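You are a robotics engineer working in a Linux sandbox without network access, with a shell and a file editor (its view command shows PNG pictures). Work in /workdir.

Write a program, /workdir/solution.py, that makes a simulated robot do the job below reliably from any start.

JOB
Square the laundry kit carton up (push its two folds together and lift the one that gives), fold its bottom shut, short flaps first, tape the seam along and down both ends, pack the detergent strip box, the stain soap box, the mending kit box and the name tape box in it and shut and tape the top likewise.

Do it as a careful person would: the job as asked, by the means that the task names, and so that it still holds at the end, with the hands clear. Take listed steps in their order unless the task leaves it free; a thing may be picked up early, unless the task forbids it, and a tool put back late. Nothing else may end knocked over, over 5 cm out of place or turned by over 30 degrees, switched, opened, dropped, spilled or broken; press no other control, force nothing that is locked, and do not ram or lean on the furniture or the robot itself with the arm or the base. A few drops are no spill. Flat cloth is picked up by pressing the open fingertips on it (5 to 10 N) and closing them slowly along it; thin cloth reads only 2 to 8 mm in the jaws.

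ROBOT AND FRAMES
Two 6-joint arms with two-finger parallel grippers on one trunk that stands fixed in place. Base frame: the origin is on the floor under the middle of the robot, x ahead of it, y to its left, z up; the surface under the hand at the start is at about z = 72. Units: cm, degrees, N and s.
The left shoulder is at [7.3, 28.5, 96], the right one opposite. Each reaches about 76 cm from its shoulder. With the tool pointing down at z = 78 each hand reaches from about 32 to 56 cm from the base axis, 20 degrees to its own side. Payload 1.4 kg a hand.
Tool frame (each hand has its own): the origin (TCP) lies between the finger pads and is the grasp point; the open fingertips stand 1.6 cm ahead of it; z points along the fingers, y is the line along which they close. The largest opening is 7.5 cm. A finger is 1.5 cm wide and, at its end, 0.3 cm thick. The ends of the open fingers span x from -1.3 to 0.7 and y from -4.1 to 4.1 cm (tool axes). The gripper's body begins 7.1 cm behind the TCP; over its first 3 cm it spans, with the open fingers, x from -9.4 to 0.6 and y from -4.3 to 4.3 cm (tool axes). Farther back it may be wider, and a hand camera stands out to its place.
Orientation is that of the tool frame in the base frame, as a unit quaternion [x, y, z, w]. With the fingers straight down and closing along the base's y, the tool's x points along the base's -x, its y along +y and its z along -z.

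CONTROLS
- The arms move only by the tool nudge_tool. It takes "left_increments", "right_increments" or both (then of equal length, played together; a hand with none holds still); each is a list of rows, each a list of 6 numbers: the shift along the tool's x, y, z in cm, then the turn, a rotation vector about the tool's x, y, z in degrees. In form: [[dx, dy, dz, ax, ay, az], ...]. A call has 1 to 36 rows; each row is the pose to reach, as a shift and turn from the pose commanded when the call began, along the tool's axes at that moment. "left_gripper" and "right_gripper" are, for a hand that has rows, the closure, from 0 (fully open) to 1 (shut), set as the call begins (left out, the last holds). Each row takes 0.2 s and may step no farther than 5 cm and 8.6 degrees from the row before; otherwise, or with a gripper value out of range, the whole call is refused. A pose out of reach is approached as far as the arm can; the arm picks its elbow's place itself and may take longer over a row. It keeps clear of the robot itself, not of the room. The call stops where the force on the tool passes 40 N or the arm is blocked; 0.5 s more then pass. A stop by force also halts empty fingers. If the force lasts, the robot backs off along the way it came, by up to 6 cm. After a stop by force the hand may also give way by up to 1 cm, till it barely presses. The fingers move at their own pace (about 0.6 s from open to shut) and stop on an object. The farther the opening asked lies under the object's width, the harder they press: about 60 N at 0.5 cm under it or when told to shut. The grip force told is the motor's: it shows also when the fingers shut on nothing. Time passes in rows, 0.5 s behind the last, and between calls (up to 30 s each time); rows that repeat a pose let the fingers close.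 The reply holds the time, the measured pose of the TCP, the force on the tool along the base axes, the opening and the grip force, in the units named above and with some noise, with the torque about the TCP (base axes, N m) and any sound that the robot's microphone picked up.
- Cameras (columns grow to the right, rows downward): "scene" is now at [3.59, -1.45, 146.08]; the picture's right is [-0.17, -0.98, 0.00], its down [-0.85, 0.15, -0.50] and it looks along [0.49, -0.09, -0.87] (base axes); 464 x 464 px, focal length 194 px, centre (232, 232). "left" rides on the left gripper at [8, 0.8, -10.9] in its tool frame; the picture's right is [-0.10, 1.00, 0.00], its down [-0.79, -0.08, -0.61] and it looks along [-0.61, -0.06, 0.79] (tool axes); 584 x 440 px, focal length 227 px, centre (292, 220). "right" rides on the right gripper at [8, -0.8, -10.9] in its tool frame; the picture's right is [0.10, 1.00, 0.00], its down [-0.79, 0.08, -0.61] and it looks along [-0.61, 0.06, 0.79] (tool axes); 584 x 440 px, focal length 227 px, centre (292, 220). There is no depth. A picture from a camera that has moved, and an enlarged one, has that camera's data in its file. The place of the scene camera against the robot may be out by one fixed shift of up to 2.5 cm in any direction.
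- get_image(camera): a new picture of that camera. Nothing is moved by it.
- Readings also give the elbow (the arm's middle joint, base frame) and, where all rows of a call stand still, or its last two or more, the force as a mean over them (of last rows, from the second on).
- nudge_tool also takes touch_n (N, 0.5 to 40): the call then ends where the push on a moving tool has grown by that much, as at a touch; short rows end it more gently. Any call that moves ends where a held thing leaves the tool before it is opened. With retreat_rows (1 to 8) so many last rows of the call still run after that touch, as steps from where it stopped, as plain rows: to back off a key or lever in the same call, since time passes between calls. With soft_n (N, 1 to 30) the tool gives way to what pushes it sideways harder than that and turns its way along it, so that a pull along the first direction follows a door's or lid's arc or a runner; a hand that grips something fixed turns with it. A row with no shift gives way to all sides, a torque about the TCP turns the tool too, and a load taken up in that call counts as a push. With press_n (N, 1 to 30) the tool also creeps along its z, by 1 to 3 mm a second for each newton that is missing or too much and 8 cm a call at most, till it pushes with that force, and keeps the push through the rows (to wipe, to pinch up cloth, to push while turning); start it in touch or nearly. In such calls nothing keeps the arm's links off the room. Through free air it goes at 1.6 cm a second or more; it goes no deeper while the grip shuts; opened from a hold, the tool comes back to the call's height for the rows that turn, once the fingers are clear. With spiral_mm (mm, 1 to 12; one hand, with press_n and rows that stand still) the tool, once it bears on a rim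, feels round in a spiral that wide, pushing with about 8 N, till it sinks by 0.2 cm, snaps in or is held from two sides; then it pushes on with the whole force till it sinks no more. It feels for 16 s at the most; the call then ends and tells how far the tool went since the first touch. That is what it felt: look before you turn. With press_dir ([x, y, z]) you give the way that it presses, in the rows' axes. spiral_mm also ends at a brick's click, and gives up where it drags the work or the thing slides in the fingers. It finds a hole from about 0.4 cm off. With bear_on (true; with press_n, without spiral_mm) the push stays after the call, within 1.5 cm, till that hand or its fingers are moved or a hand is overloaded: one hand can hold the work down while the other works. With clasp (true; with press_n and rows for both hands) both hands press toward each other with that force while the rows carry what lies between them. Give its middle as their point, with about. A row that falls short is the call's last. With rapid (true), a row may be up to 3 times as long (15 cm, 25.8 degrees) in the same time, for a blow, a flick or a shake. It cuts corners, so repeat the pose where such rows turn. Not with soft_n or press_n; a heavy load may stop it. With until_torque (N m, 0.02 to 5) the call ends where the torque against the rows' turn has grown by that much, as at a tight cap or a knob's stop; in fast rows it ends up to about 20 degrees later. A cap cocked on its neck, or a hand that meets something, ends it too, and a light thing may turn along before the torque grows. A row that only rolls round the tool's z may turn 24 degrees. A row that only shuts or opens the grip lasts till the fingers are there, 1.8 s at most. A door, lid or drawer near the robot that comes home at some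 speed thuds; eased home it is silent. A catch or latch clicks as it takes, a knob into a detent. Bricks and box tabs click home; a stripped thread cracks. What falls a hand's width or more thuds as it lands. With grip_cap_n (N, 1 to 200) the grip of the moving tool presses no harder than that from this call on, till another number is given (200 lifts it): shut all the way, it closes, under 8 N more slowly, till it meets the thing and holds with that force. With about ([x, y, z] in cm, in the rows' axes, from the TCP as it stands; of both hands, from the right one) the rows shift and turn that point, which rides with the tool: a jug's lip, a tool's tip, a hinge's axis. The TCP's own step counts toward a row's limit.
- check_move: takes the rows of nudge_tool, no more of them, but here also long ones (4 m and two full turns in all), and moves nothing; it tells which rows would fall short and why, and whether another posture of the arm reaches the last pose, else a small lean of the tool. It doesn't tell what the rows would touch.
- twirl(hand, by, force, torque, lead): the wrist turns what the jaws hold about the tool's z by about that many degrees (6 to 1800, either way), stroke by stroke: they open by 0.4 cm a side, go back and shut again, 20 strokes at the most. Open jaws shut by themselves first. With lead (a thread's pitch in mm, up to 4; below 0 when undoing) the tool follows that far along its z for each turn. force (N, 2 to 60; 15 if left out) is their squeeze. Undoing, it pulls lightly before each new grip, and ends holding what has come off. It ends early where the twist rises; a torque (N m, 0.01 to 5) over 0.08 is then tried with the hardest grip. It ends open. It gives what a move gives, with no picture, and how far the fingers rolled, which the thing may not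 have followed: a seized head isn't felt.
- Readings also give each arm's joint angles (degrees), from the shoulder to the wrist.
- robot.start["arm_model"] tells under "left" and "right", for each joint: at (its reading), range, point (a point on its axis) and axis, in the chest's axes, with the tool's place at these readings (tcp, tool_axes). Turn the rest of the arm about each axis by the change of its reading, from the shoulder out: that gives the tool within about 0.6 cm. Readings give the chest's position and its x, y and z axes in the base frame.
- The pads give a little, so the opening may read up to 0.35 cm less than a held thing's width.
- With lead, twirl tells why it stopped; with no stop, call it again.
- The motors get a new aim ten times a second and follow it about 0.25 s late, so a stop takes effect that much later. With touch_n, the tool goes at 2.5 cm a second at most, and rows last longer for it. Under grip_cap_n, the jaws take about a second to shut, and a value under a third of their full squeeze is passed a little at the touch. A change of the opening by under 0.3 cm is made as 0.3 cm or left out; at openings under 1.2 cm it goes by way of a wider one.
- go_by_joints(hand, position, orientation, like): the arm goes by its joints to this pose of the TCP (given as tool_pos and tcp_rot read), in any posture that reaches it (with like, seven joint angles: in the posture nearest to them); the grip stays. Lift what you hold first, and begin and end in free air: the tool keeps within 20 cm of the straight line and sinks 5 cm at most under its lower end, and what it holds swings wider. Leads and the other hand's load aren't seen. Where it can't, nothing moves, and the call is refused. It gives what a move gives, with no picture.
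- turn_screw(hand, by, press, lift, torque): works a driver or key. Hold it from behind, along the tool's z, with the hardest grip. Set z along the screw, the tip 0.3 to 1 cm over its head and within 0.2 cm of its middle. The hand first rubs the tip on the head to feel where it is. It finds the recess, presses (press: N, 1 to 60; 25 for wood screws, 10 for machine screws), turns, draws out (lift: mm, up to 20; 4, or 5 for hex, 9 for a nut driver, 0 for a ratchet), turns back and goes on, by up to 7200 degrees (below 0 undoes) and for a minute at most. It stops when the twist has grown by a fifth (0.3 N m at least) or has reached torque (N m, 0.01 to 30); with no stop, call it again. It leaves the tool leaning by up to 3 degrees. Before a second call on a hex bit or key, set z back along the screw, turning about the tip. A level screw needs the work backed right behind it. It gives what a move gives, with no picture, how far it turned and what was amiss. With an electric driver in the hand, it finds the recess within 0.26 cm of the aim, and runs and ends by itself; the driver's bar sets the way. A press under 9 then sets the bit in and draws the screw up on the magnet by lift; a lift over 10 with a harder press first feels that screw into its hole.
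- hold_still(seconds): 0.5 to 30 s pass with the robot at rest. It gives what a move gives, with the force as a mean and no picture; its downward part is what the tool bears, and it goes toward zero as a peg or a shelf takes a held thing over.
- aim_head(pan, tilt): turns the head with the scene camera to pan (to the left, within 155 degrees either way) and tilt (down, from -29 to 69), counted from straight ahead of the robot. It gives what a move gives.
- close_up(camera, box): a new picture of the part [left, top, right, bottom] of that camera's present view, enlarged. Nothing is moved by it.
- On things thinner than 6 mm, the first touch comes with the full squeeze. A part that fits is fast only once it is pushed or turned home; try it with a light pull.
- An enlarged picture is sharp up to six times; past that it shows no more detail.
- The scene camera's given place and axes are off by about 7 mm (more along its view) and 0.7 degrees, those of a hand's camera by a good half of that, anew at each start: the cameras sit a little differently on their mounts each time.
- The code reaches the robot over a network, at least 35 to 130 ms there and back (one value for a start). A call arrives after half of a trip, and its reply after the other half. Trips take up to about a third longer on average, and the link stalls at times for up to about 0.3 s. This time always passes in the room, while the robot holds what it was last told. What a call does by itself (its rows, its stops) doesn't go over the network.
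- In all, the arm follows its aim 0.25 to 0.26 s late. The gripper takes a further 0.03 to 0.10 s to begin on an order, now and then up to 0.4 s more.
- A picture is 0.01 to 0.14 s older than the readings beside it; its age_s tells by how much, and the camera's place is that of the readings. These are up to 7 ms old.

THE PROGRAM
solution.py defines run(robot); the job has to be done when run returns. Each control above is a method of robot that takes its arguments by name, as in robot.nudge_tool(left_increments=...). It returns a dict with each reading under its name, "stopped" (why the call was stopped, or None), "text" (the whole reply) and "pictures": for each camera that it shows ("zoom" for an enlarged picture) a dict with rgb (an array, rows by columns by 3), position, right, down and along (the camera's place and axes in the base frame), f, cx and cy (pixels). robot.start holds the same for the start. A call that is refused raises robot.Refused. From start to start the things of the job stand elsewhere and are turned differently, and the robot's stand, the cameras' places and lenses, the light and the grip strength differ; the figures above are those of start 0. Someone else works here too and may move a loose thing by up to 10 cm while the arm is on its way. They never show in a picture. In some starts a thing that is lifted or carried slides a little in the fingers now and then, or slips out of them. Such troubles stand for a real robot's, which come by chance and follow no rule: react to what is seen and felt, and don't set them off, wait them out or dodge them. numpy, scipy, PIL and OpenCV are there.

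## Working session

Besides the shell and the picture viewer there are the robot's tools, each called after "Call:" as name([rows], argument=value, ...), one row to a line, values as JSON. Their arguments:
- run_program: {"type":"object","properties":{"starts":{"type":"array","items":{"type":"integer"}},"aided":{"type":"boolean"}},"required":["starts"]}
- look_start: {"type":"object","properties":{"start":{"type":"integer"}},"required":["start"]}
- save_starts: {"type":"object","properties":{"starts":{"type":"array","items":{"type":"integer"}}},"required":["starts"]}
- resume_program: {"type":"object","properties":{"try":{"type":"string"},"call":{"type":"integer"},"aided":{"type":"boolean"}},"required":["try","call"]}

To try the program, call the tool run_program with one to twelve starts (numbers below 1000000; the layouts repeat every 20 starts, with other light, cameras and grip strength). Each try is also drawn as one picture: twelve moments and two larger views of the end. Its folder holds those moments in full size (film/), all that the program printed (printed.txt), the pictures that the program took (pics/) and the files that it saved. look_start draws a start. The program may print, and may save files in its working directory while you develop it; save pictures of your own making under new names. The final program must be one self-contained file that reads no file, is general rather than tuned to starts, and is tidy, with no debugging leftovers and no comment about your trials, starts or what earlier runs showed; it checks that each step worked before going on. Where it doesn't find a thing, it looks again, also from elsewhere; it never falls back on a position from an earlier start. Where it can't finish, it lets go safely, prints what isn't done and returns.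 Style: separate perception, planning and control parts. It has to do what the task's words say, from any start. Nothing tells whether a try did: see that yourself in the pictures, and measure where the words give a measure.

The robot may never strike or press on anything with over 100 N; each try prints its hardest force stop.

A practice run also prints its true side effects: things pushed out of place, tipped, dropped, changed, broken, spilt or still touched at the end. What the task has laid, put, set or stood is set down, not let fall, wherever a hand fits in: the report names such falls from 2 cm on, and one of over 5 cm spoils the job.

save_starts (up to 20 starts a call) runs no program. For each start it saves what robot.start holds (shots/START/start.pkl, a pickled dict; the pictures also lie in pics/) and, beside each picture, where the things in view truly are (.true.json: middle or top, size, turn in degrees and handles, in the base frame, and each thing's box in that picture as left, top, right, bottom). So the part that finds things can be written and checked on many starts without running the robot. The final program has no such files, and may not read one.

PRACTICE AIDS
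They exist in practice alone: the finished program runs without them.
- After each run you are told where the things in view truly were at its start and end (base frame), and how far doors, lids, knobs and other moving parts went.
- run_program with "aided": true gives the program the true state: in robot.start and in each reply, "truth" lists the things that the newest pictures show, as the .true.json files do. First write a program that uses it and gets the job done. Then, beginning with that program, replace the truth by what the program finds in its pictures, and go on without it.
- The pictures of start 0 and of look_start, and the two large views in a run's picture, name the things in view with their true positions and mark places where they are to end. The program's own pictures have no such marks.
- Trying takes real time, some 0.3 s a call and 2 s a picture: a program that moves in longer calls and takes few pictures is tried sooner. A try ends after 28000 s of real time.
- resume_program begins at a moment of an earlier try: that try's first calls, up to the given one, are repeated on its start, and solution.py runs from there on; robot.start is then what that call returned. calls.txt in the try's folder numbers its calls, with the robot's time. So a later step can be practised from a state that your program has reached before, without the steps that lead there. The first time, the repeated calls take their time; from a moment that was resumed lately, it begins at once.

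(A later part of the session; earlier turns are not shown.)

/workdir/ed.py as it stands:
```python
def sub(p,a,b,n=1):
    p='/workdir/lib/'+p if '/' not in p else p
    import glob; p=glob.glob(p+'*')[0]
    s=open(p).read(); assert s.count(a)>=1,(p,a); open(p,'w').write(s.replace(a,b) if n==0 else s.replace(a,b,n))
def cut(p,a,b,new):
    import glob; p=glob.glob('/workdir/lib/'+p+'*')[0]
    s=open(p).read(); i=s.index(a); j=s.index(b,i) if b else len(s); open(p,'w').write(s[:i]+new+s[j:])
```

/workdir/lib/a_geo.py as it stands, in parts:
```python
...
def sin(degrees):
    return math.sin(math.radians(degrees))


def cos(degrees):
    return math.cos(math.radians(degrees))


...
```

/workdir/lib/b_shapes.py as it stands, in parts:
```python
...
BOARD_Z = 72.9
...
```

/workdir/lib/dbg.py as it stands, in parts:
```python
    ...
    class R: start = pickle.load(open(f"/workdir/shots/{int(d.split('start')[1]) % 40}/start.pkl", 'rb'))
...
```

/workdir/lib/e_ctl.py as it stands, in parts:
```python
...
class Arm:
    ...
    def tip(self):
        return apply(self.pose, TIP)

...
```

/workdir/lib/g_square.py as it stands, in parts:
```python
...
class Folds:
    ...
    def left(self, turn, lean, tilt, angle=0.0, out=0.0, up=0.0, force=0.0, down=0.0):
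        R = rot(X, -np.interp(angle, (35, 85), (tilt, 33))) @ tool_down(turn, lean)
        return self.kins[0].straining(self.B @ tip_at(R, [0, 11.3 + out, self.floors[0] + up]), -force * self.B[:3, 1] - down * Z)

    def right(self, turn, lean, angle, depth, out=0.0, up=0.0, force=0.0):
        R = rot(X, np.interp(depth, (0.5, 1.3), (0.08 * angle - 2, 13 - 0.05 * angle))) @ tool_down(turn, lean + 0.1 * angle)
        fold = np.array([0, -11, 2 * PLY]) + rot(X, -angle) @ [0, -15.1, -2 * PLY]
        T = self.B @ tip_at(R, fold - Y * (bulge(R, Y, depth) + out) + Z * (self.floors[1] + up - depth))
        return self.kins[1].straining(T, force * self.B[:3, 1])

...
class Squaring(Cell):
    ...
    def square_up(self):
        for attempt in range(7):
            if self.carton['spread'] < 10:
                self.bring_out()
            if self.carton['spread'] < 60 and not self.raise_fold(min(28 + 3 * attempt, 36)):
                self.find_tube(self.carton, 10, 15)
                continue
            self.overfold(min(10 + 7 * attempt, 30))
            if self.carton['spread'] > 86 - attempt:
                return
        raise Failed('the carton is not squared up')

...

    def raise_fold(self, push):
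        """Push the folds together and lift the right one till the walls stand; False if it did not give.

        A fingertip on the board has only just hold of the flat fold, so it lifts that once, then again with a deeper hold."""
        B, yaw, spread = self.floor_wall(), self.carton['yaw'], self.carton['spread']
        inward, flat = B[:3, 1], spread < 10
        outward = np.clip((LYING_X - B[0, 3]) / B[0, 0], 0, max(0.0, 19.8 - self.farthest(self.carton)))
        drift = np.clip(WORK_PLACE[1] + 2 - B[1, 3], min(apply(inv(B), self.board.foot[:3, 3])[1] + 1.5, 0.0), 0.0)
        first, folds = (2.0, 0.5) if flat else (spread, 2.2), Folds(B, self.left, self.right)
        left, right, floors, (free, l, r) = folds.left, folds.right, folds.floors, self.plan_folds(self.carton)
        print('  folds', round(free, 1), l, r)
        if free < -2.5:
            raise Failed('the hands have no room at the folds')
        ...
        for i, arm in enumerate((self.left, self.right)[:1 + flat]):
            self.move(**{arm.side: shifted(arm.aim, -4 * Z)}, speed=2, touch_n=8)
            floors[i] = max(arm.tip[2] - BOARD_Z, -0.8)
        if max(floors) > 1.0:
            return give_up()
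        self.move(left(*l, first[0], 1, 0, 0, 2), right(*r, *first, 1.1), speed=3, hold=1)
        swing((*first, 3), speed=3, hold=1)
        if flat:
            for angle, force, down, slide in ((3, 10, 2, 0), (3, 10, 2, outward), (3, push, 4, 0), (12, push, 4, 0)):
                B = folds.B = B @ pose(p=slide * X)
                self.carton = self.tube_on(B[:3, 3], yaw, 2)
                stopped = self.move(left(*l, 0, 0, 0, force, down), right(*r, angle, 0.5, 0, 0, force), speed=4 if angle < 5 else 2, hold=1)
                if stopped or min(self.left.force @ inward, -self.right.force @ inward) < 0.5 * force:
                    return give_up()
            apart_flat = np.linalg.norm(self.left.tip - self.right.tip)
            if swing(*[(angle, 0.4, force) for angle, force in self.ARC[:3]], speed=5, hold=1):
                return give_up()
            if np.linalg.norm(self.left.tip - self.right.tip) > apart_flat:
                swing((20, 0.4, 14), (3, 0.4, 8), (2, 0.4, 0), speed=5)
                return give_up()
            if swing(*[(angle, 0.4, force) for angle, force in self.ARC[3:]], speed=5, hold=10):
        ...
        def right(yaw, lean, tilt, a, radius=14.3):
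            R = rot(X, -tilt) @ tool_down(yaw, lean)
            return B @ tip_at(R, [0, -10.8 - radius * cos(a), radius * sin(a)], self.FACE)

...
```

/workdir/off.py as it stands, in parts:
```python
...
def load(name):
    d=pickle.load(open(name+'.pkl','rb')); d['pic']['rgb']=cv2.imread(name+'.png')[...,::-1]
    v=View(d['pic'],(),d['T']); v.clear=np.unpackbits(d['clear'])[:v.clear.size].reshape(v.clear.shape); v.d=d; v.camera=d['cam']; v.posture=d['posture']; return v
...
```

```bash
cd /workdir && cat > e1.py <<'E'
from ed import *
sub('g_',"        for attempt in range(7):\n            if self.carton['spread'] < 10:","        for attempt, push in enumerate(((27, 7), (29, 10), (25, 5), (30, 7), (23, 8), (28, 4), (30, 11))):\n            if self.carton['spread'] < 10:")
sub('g_',"not self.raise_fold(min(28 + 3 * attempt, 36)):","not self.raise_fold(*push):")
sub('g_',"def raise_fold(self, push):","def raise_fold(self, push, press):")
sub('g_',"""
        A fingertip on the board has only just hold""","""
        The left fingertip is kept on the board with the force `press`, since it would hold the walls shut if it bore on the upper one.
        A fingertip on the board has only just hold""")
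sub('g_',"((3, 10, 2, 0), (3, 10, 2, outward), (3, push, 4, 0), (12, push, 4, 0)):","((3, 10, 2, 0), (3, 10, 2, outward), (2, 2, press, 0), (3, push, press, 0), (12, push, press, 0)):")
sub('g_',"                if stopped or min(self.left.force @ inward, -self.right.force @ inward) < 0.5 * force:","                print('  push', force, round(self.left.tip[2] - BOARD_Z - floors[0], 2), self.left.force.round(), self.right.force.round())\n                if stopped or (force > 5 and min(self.left.force @ inward, -self.right.force @ inward) < 0.5 * force):")
E
python3 e1.py; grep -n "push'," lib/g_square.py | head -2; python3 sh.py 130_start39 3 520 25[0-9]s 26[0-9]s 2>/dev/null; cat sh.py; ls runs/130_start39/*.png | tail -22 | xargs -n1 basename | tr '\n' ' '; tail -12 runs/130_start39/grip.txt | cut -c1-220
```

```text
213:                print('  push', force, round(self.left.tip[2] - BOARD_Z - floors[0], 2), self.left.force.round(), self.right.force.round())
import sys,cv2,numpy as np,glob
d=sys.argv[1]; d=glob.glob(f'/workdir/runs/{d}*')[0]; cols=int(sys.argv[2]); w=int(sys.argv[3])
ims=[]
for n in sys.argv[4:]:
    for f in sorted(glob.glob(f'{d}/v{n}*.png')):
        im=cv2.imread(f); im=cv2.resize(im,(w,int(w*im.shape[0]/im.shape[1])),interpolation=cv2.INTER_AREA); cv2.putText(im,f[-8:-4],(3,14),0,.5,(0,255,0),1); ims.append(im)
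h=max(i.shape[0] for i in ims); M=np.zeros((h*((len(ims)+cols-1)//cols),w*cols,3),np.uint8)
for j,i in enumerate(ims): M[h*(j//cols):h*(j//cols)+i.shape[0],w*(j%cols):w*(j%cols)+i.shape[1]]=i
cv2.imwrite('/workdir/v/m.png',M)
v198r.png v200l.png v201r.png v215r.png v218s.png v219l.png v220r.png v231s.png v232l.png v233r.png v235s.png v236l.png v237r.png v242r.png v244l.png v245r.png v257s.png v258l.png v259r.png v261r.png v263r.png v267r.png #206 438s rows=6 z=80 up=-0.0,-0.0,1.0 h=-11.8,-2.0,2.2 c=-2.6,-0.1,2.5 F=-0.3,-0.6,-5.6 ff=50.7 w=2.2  
#207 442s rows=9 z=81 up=0.0,-0.0,1.0 h=-11.4,-2.3,2.3 c=-2.2,-0.4,2.5 F=-0.1,0.7,-4.6 ff=50.9 w=2.2  
#208 443s rows=3 z=78 up=0.0,-0.0,1.0 h=-11.5,-2.4,2.3 c=-2.2,-0.5,2.5 F=-0.5,-0.2,-4.0 ff=51.2 w=2.2  
#209 444s rows=2 z=77 up=-0.0,0.0,1.0 h=-11.4,-2.4,2.3 c=-2.1,-0.5,2.5 F=-0.9,-0.2,-3.8 ff=51.2 w=2.2  
#210 446s rows=6 z=76 up=-0.0,-0.0,1.0 h=-11.2,-2.3,2.3 c=-2.0,-0.4,2.5 F=0.0,0.4,2.2 ff=50.9 w=2.2  stopped in row 6 (right hand): the force on the tool changed by as much as was asked; the 
#249 518s rows=6 z=80 up=0.0,-0.0,1.0 h=-12.5,-2.3,2.8 c=-3.1,-0.3,2.7 F=0.1,-0.9,-5.4 ff=51.1 w=2.2  
```

```bash
cd /workdir && python3 sh.py 130_start39 3 520 257s 258l 259r 261r 263r 267r; grep -h -o "carton leaflet middle[^;]*" -r runs/*/printed.txt | head -0; python3 - <<'E'
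import json,glob,numpy as np
for s in range(20):
    T={}
    for k in (s,s+20):
      for f in glob.glob(f'/workdir/shots/{k}/pics/*.true.json'):
        j=json.load(open(f)); j=j if isinstance(j,list) else j.get('things',j)
        for t in j: T[t['name']]=t
    b=T['black work board']; a=np.radians(b['yaw']+90); R=np.array([[np.cos(a),np.sin(a)],[-np.sin(a),np.cos(a)]])
    l=T.get('carton leaflet')
    print(s,np.round(b['centre'][:2]),round(b['yaw']+90),l and (np.round(R@(np.array(l['centre'][:2])-b['centre'][:2]),1),round(l['yaw']-b['yaw']),l['size']),[n for n in T if 'carton' not in n and 'box' not in n and 'board' not in n and 'gun' not in n])
E
```

```text
0 [ 29. -28.] -47 (array([33.1,  5.4]), -5, [42.0, 19.3, 26.5]) []
1 [ 30. -16.] -2 (array([34.8, -0.8]), 6, [42.0, 19.3, 26.5]) []
2 [ 36. -11.] 0 None []
3 [ 39. -16.] 0 (array([31.3, -2.6]), -7, [42.0, 19.3, 26.5]) []
4 [ 41. -20.] 3 None []
5 [ 41. -19.] 2 (array([30.8,  4.9]), 0, [42.0, 19.3, 26.5]) []
6 [ 36. -18.] -1 (array([32.3,  9.5]), 4, [42.0, 19.3, 26.5]) []
7 [ 36. -12.] -2 None []
8 [ 42. -16.] -2 None []
9 [ 30. -28.] -45 (array([33.7, -4.8]), -9, [42.0, 19.3, 26.5]) []
10 [ 31. -27.] -44 (array([36.2,  7.6]), 1, [42.0, 19.3, 26.5]) []
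11 [ 36. -17.] 1 (array([34.3, 10.7]), 15, [42.0, 19.3, 26.5]) []
12 [ 36. -18.] 0 None []
13 [ 35. -17.] -1 (array([29.7,  0.8]), 1, [42.0, 19.3, 26.5]) []
14 [41. -5.] 0 None []
15 [ 36. -15.] 0 None []
16 [ 37. -17.] 2 None []
17 [35. -3.] 1 None []
18 [40. -6.] -1 None []
19 [35. -2.] -2 (array([30.9,  1.8]), 3, [42.0, 19.3, 26.5]) []
```

View /workdir/v/m.png

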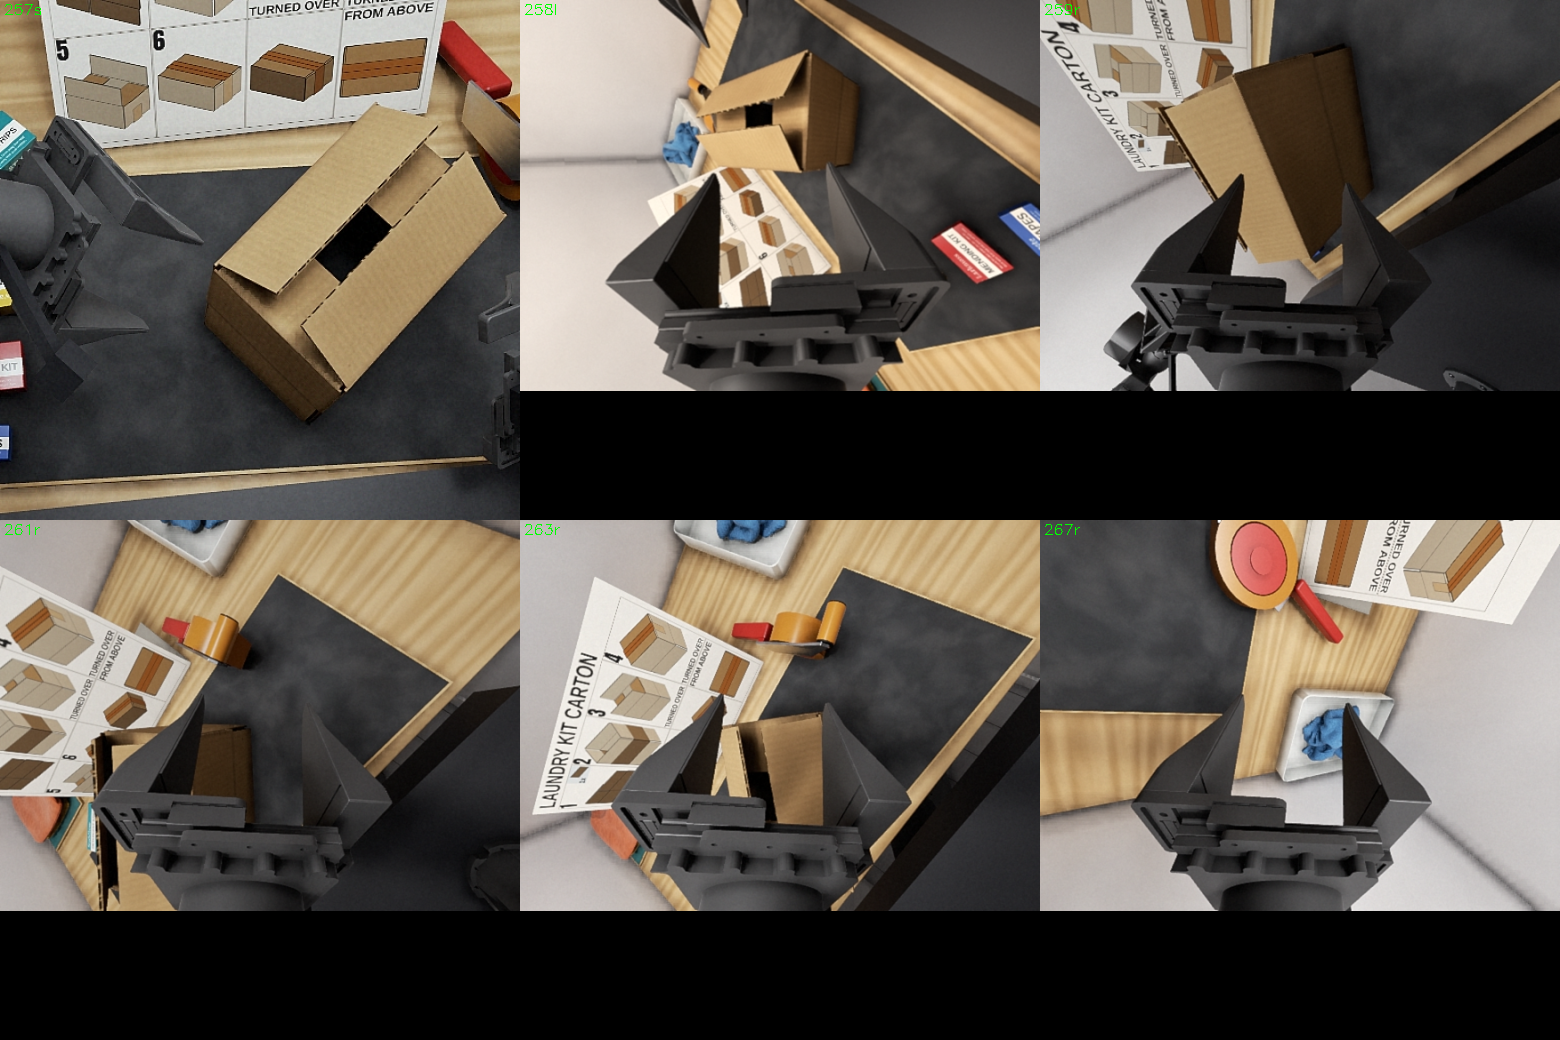

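```bash
cd /workdir && sed -n '1,/^class Carton/p;/^class Packet/,$p' lib/b_shapes.py; sed -n 100,112p lib/a_geo.py; python3 - <<'E'
import cv2
a=cv2.imread('/workdir/runs/130_start39/v267r.png')[0:170,170:400]; b=cv2.imread('/workdir/runs/130_start39/v263r.png')[50:220,190:420]; c=cv2.imread('/workdir/runs/130_start39/v242r.png')
import numpy as np
cv2.imwrite('/workdir/v/m.png',np.hstack([cv2.resize(i,(595,440),interpolation=cv2.INTER_CUBIC) for i in (a,b)]+[c]))
E
```

```text
# ======================================================================================
# The things of the job, as models made of boxes
# ======================================================================================

BOARD_Z = 72.9
HALF = np.array([11.36, 7.86])    # half the carton's outer length and width
PLY, WALL, FLAP = 0.18, 5.05, 7.7  # half the card's thickness, half a wall's height, a flap's length
CORNERS = np.array(list(itertools.product((-1, 1), repeat=3)))


class Shape:
    """A thing with named parameters, the first three of which are its place and turn on the board."""
    COLOURS = ()
    SPACING = 1.2

    def __init__(self, x, y, yaw, **others):
        self.values = dict(x=x, y=y, yaw=yaw, **others)

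    def __getitem__(self, name):
        return self.values[name]

    def changed(self, **values):
        twin = object.__new__(type(self))
        twin.__dict__.update(self.__dict__, values={**self.values, **values})
        return twin

    @property
    def foot(self):
        return level(self['x'], self['y'], self['yaw'], BOARD_Z)

    def parts(self):
        """The poses and half sizes of its boxes."""
        raise NotImplementedError

    def corners(self):
        T, half = self.parts()
        return ((CORNERS * half[:, None]) @ np.swapaxes(T[:, :3, :3], 1, 2) + T[:, None, :3, 3]).reshape(-1, 3)

    def rings(self):
        """Round outlines: (part, height over the part's middle, radius); the part's box lies within the rims among them."""
        return []

    def bounds(self):
        """The pose and half sizes of an upright box round it."""
        corners = apply(inv(self.foot), self.corners())
        low, high = corners.min(0), corners.max(0)
        return self.foot @ pose(p=(low + high) / 2), (high - low) / 2


class Board(Shape):
    """The black face of the work board; x points away from the robot."""
    COLOURS = ('dark',)
    SPACING = 2.5

    def parts(self):
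        return (self.foot @ pose(p=[0, 0, -0.01]))[None], np.array([[16.5, 43.5, 0.01]])


class Carton(Shape):
class Packet(Shape):
    """One of the small boxes; x runs along it, and `up` tells which of its length, width and height points up."""
    SPACING = 0.6
    KINDS = {'detergent strip box': ((12.0, 5.5, 2.8), 'teal'), 'stain soap box': ((8.5, 5.2, 3.0), 'yellow'),
             'mending kit box': ((8.0, 5.0, 2.2), 'red'), 'name tape box': ((9.0, 3.4, 2.4), 'blue')}

    def __init__(self, x, y, yaw, name, up=2):
        super().__init__(x, y, yaw)
        size, colour = self.KINDS[name]
        self.name, self.up, self.half, self.COLOURS = name, up, np.append(np.delete(size, up), size[up]) / 2, (colour,)

    def parts(self):
        return shifted(self.foot, Z * self.half[2])[None], self.half[None]


class Gun(Shape):
    """The tape gun, placed by its roll. Its own x points from the handle to the roller and its z away from its steel plate.

    `up` is the direction, along its own axes, that points up; it belongs on its plate, but may come to rest otherwise."""
    name, COLOURS = 'tape gun', ('red', 'amber')
    SPACING = 0.8
    STANCES = FLAT, FLIPPED, ON_BACK, ON_BELLY = (0, 0, 1), (0, 0, -1), (0.375, -0.927, 0), (0.115, 0.993, 0)
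    MIDDLE = 2.9
    ROLLER = np.array([10.7, -6.0, MIDDLE])
    HANDLE = np.array([-12.35, -2.6, MIDDLE])
    HULL = np.vstack([HANDLE + CORNERS * [6.4, 1.15, 1.3]] +
                     [[[x + r * cos(a), y + r * sin(a), z] for a in range(0, 360, 15) for z in (0, 5.5)]
                      for x, y, r in ((0, 0, 5.45), (*ROLLER[:2], 1.2))])
    BALLS = np.array([[-17.5, -2.6, 2.9, 1.7], [-14, -2.6, 2.9, 1.7], [-10.5, -2.6, 2.9, 1.7], [-6, -3.5, 1, 2.2],
                      [10.7, -6, 1.5, 1.6], [10.7, -6, 4.3, 1.6], [5, -4, 1.2, 2.5], [5, -4, 4.3, 2.0], [9.5, -3, 2.9, 2]] +
                     [[3 * cos(a), 3 * sin(a), 2.9, 3.4] for a in range(0, 360, 60)])

    def __init__(self, x, y, yaw, up=FLAT):
        super().__init__(x, y, yaw)
        self.up = up

    @property
    def frame(self):
        up = unit(self.up)
        ahead = unit(X - up * up[0])
        R = np.array([ahead, np.cross(up, ahead), up])
        return self.foot @ pose(R, [*(-self.MIDDLE * R[:2, 2]), -(self.HULL @ up).min()])

    def parts(self):
        T = self.frame @ np.array([pose(p=self.HANDLE), pose(p=[0, 0, self.MIDDLE]), pose(p=self.ROLLER)])
        return T, np.array([[6.4, 1.15, 1.3], [3.9, 3.9, 2.4], [0.8, 0.8, 2.4]])

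    def rings(self):
        return [(1, 2.45, 5.45), (1, -2.45, 5.45), (1, 2.5, 3.8)]

    def balls(self):
        return placed(self.frame, self.BALLS)
OPEN = 7.5
FINGER = np.array([[-0.3, 0.2, 1.1, 0.5], [-0.5, 0.5, -1.2, 1.0], [-2.6, 0.7, -2.8, 1.0], [-0.6, 0.9, -4.2, 1.3],
                   [-5.0, 1.0, -5.3, 1.3], [-8.3, 1.2, -7.2, 1.4], [-0.6, 1.2, -6.8, 1.4]])
PALM = np.array([[-1.8, 2.2, -8.8, 2.3], [-1.8, -2.2, -8.8, 2.3], [-7.0, 2.2, -8.8, 2.3], [-7.0, -2.2, -8.8, 2.3],
                 [-4.4, 0, -12.5, 3.2], [-4.4, 0, -17.0, 3.6], [1.5, 0, -12.6, 1.0], [5.0, 0, -12.4, 1.0],
                 [8.7, 0, -12.0, 1.7]])
SHUT = np.vstack([np.linspace([x0, y0 * side, 1.6], [x1, y1 * side, -7.1], 18)
                  for side in (1, -1) for x0, x1, y0, y1 in ((0.7, 0.6, 0.3, 2.0), (-1.0, -9.4, 0.3, 2.8))])
FINGER_ENDS = 8
HAND_BALLS = 2 * len(FINGER) + len(PALM)


def hand_balls(opening):
```

View /workdir/v/m.png

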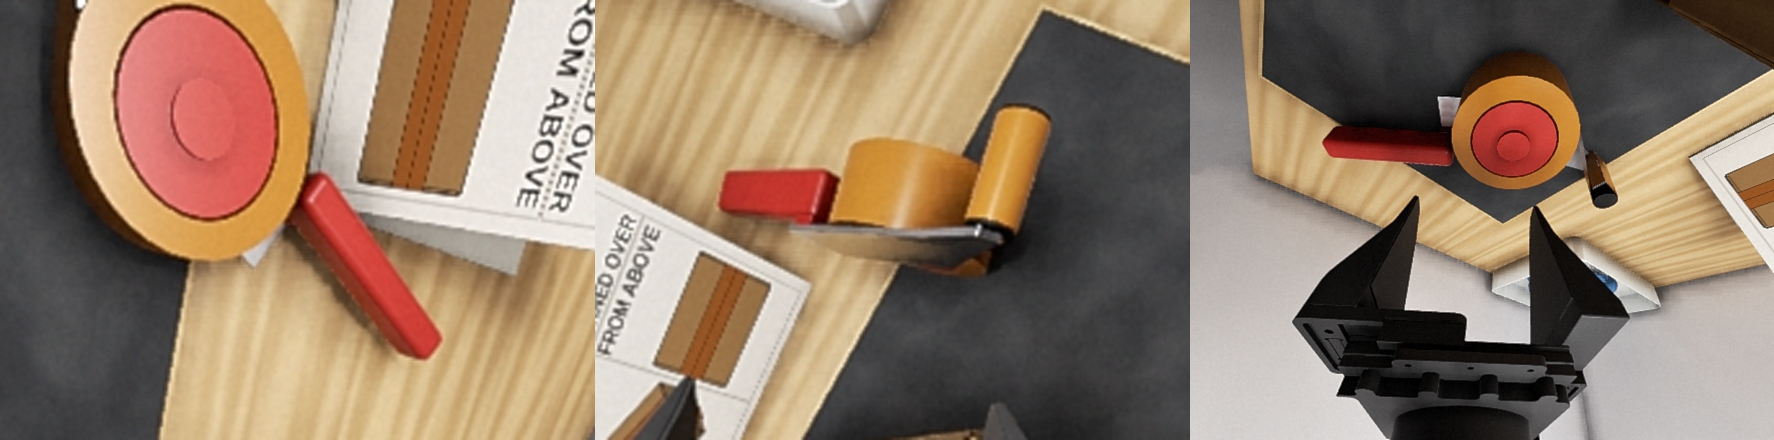

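```bash
cd /workdir; ls; wc -l lib/*.py; cat mkj
```

```text
cam.pkl
dev
dry.py
e1.py
ed.py
lib
lib_bak10
lib_bak11
lib_bak12
lib_bak13
lib_bak14
lib_bak15
lib_bak16
lib_bak17
lib_bak18
mk
mk.sh
mkj
mont.py
off.py
pics
runs
sh.py
shots
solution.py
start0
t.py
t1.py
t2.py
t3.py
t4.py
t5.py
t6.py
t_az.py
t_cam.py
t_cam2.py
t_cam3.py
t_first.py
t_fl.py
t_flat.py
t_gun.py
t_place.py
t_route.py
t_sh.py
t_spot.py
t_su.py
t_things.py
t_yaw.py
top.py
tr.py
v
why.py
   247 lib/a_geo.py
   156 lib/b_shapes.py
   344 lib/c_see.py
   148 lib/d_room.py
   157 lib/dbg.py
   210 lib/e_ctl.py
   326 lib/f_cell.py
   257 lib/g_square.py
   235 lib/h_turn.py
   199 lib/i_flaps.py
   289 lib/j_tape.py
   236 lib/k_pack.py
   111 lib/m_job.py
    26 lib/x1.py
     9 lib/x2.py
    30 lib/x3.py
     2 lib/x4.py
  2982 total
#!/bin/bash
cd /workdir; ./mk a_ b_ c_ d_ e_ f_ g_ h_ i_ j_ k_ m_ dbg ${1:-x4}
```

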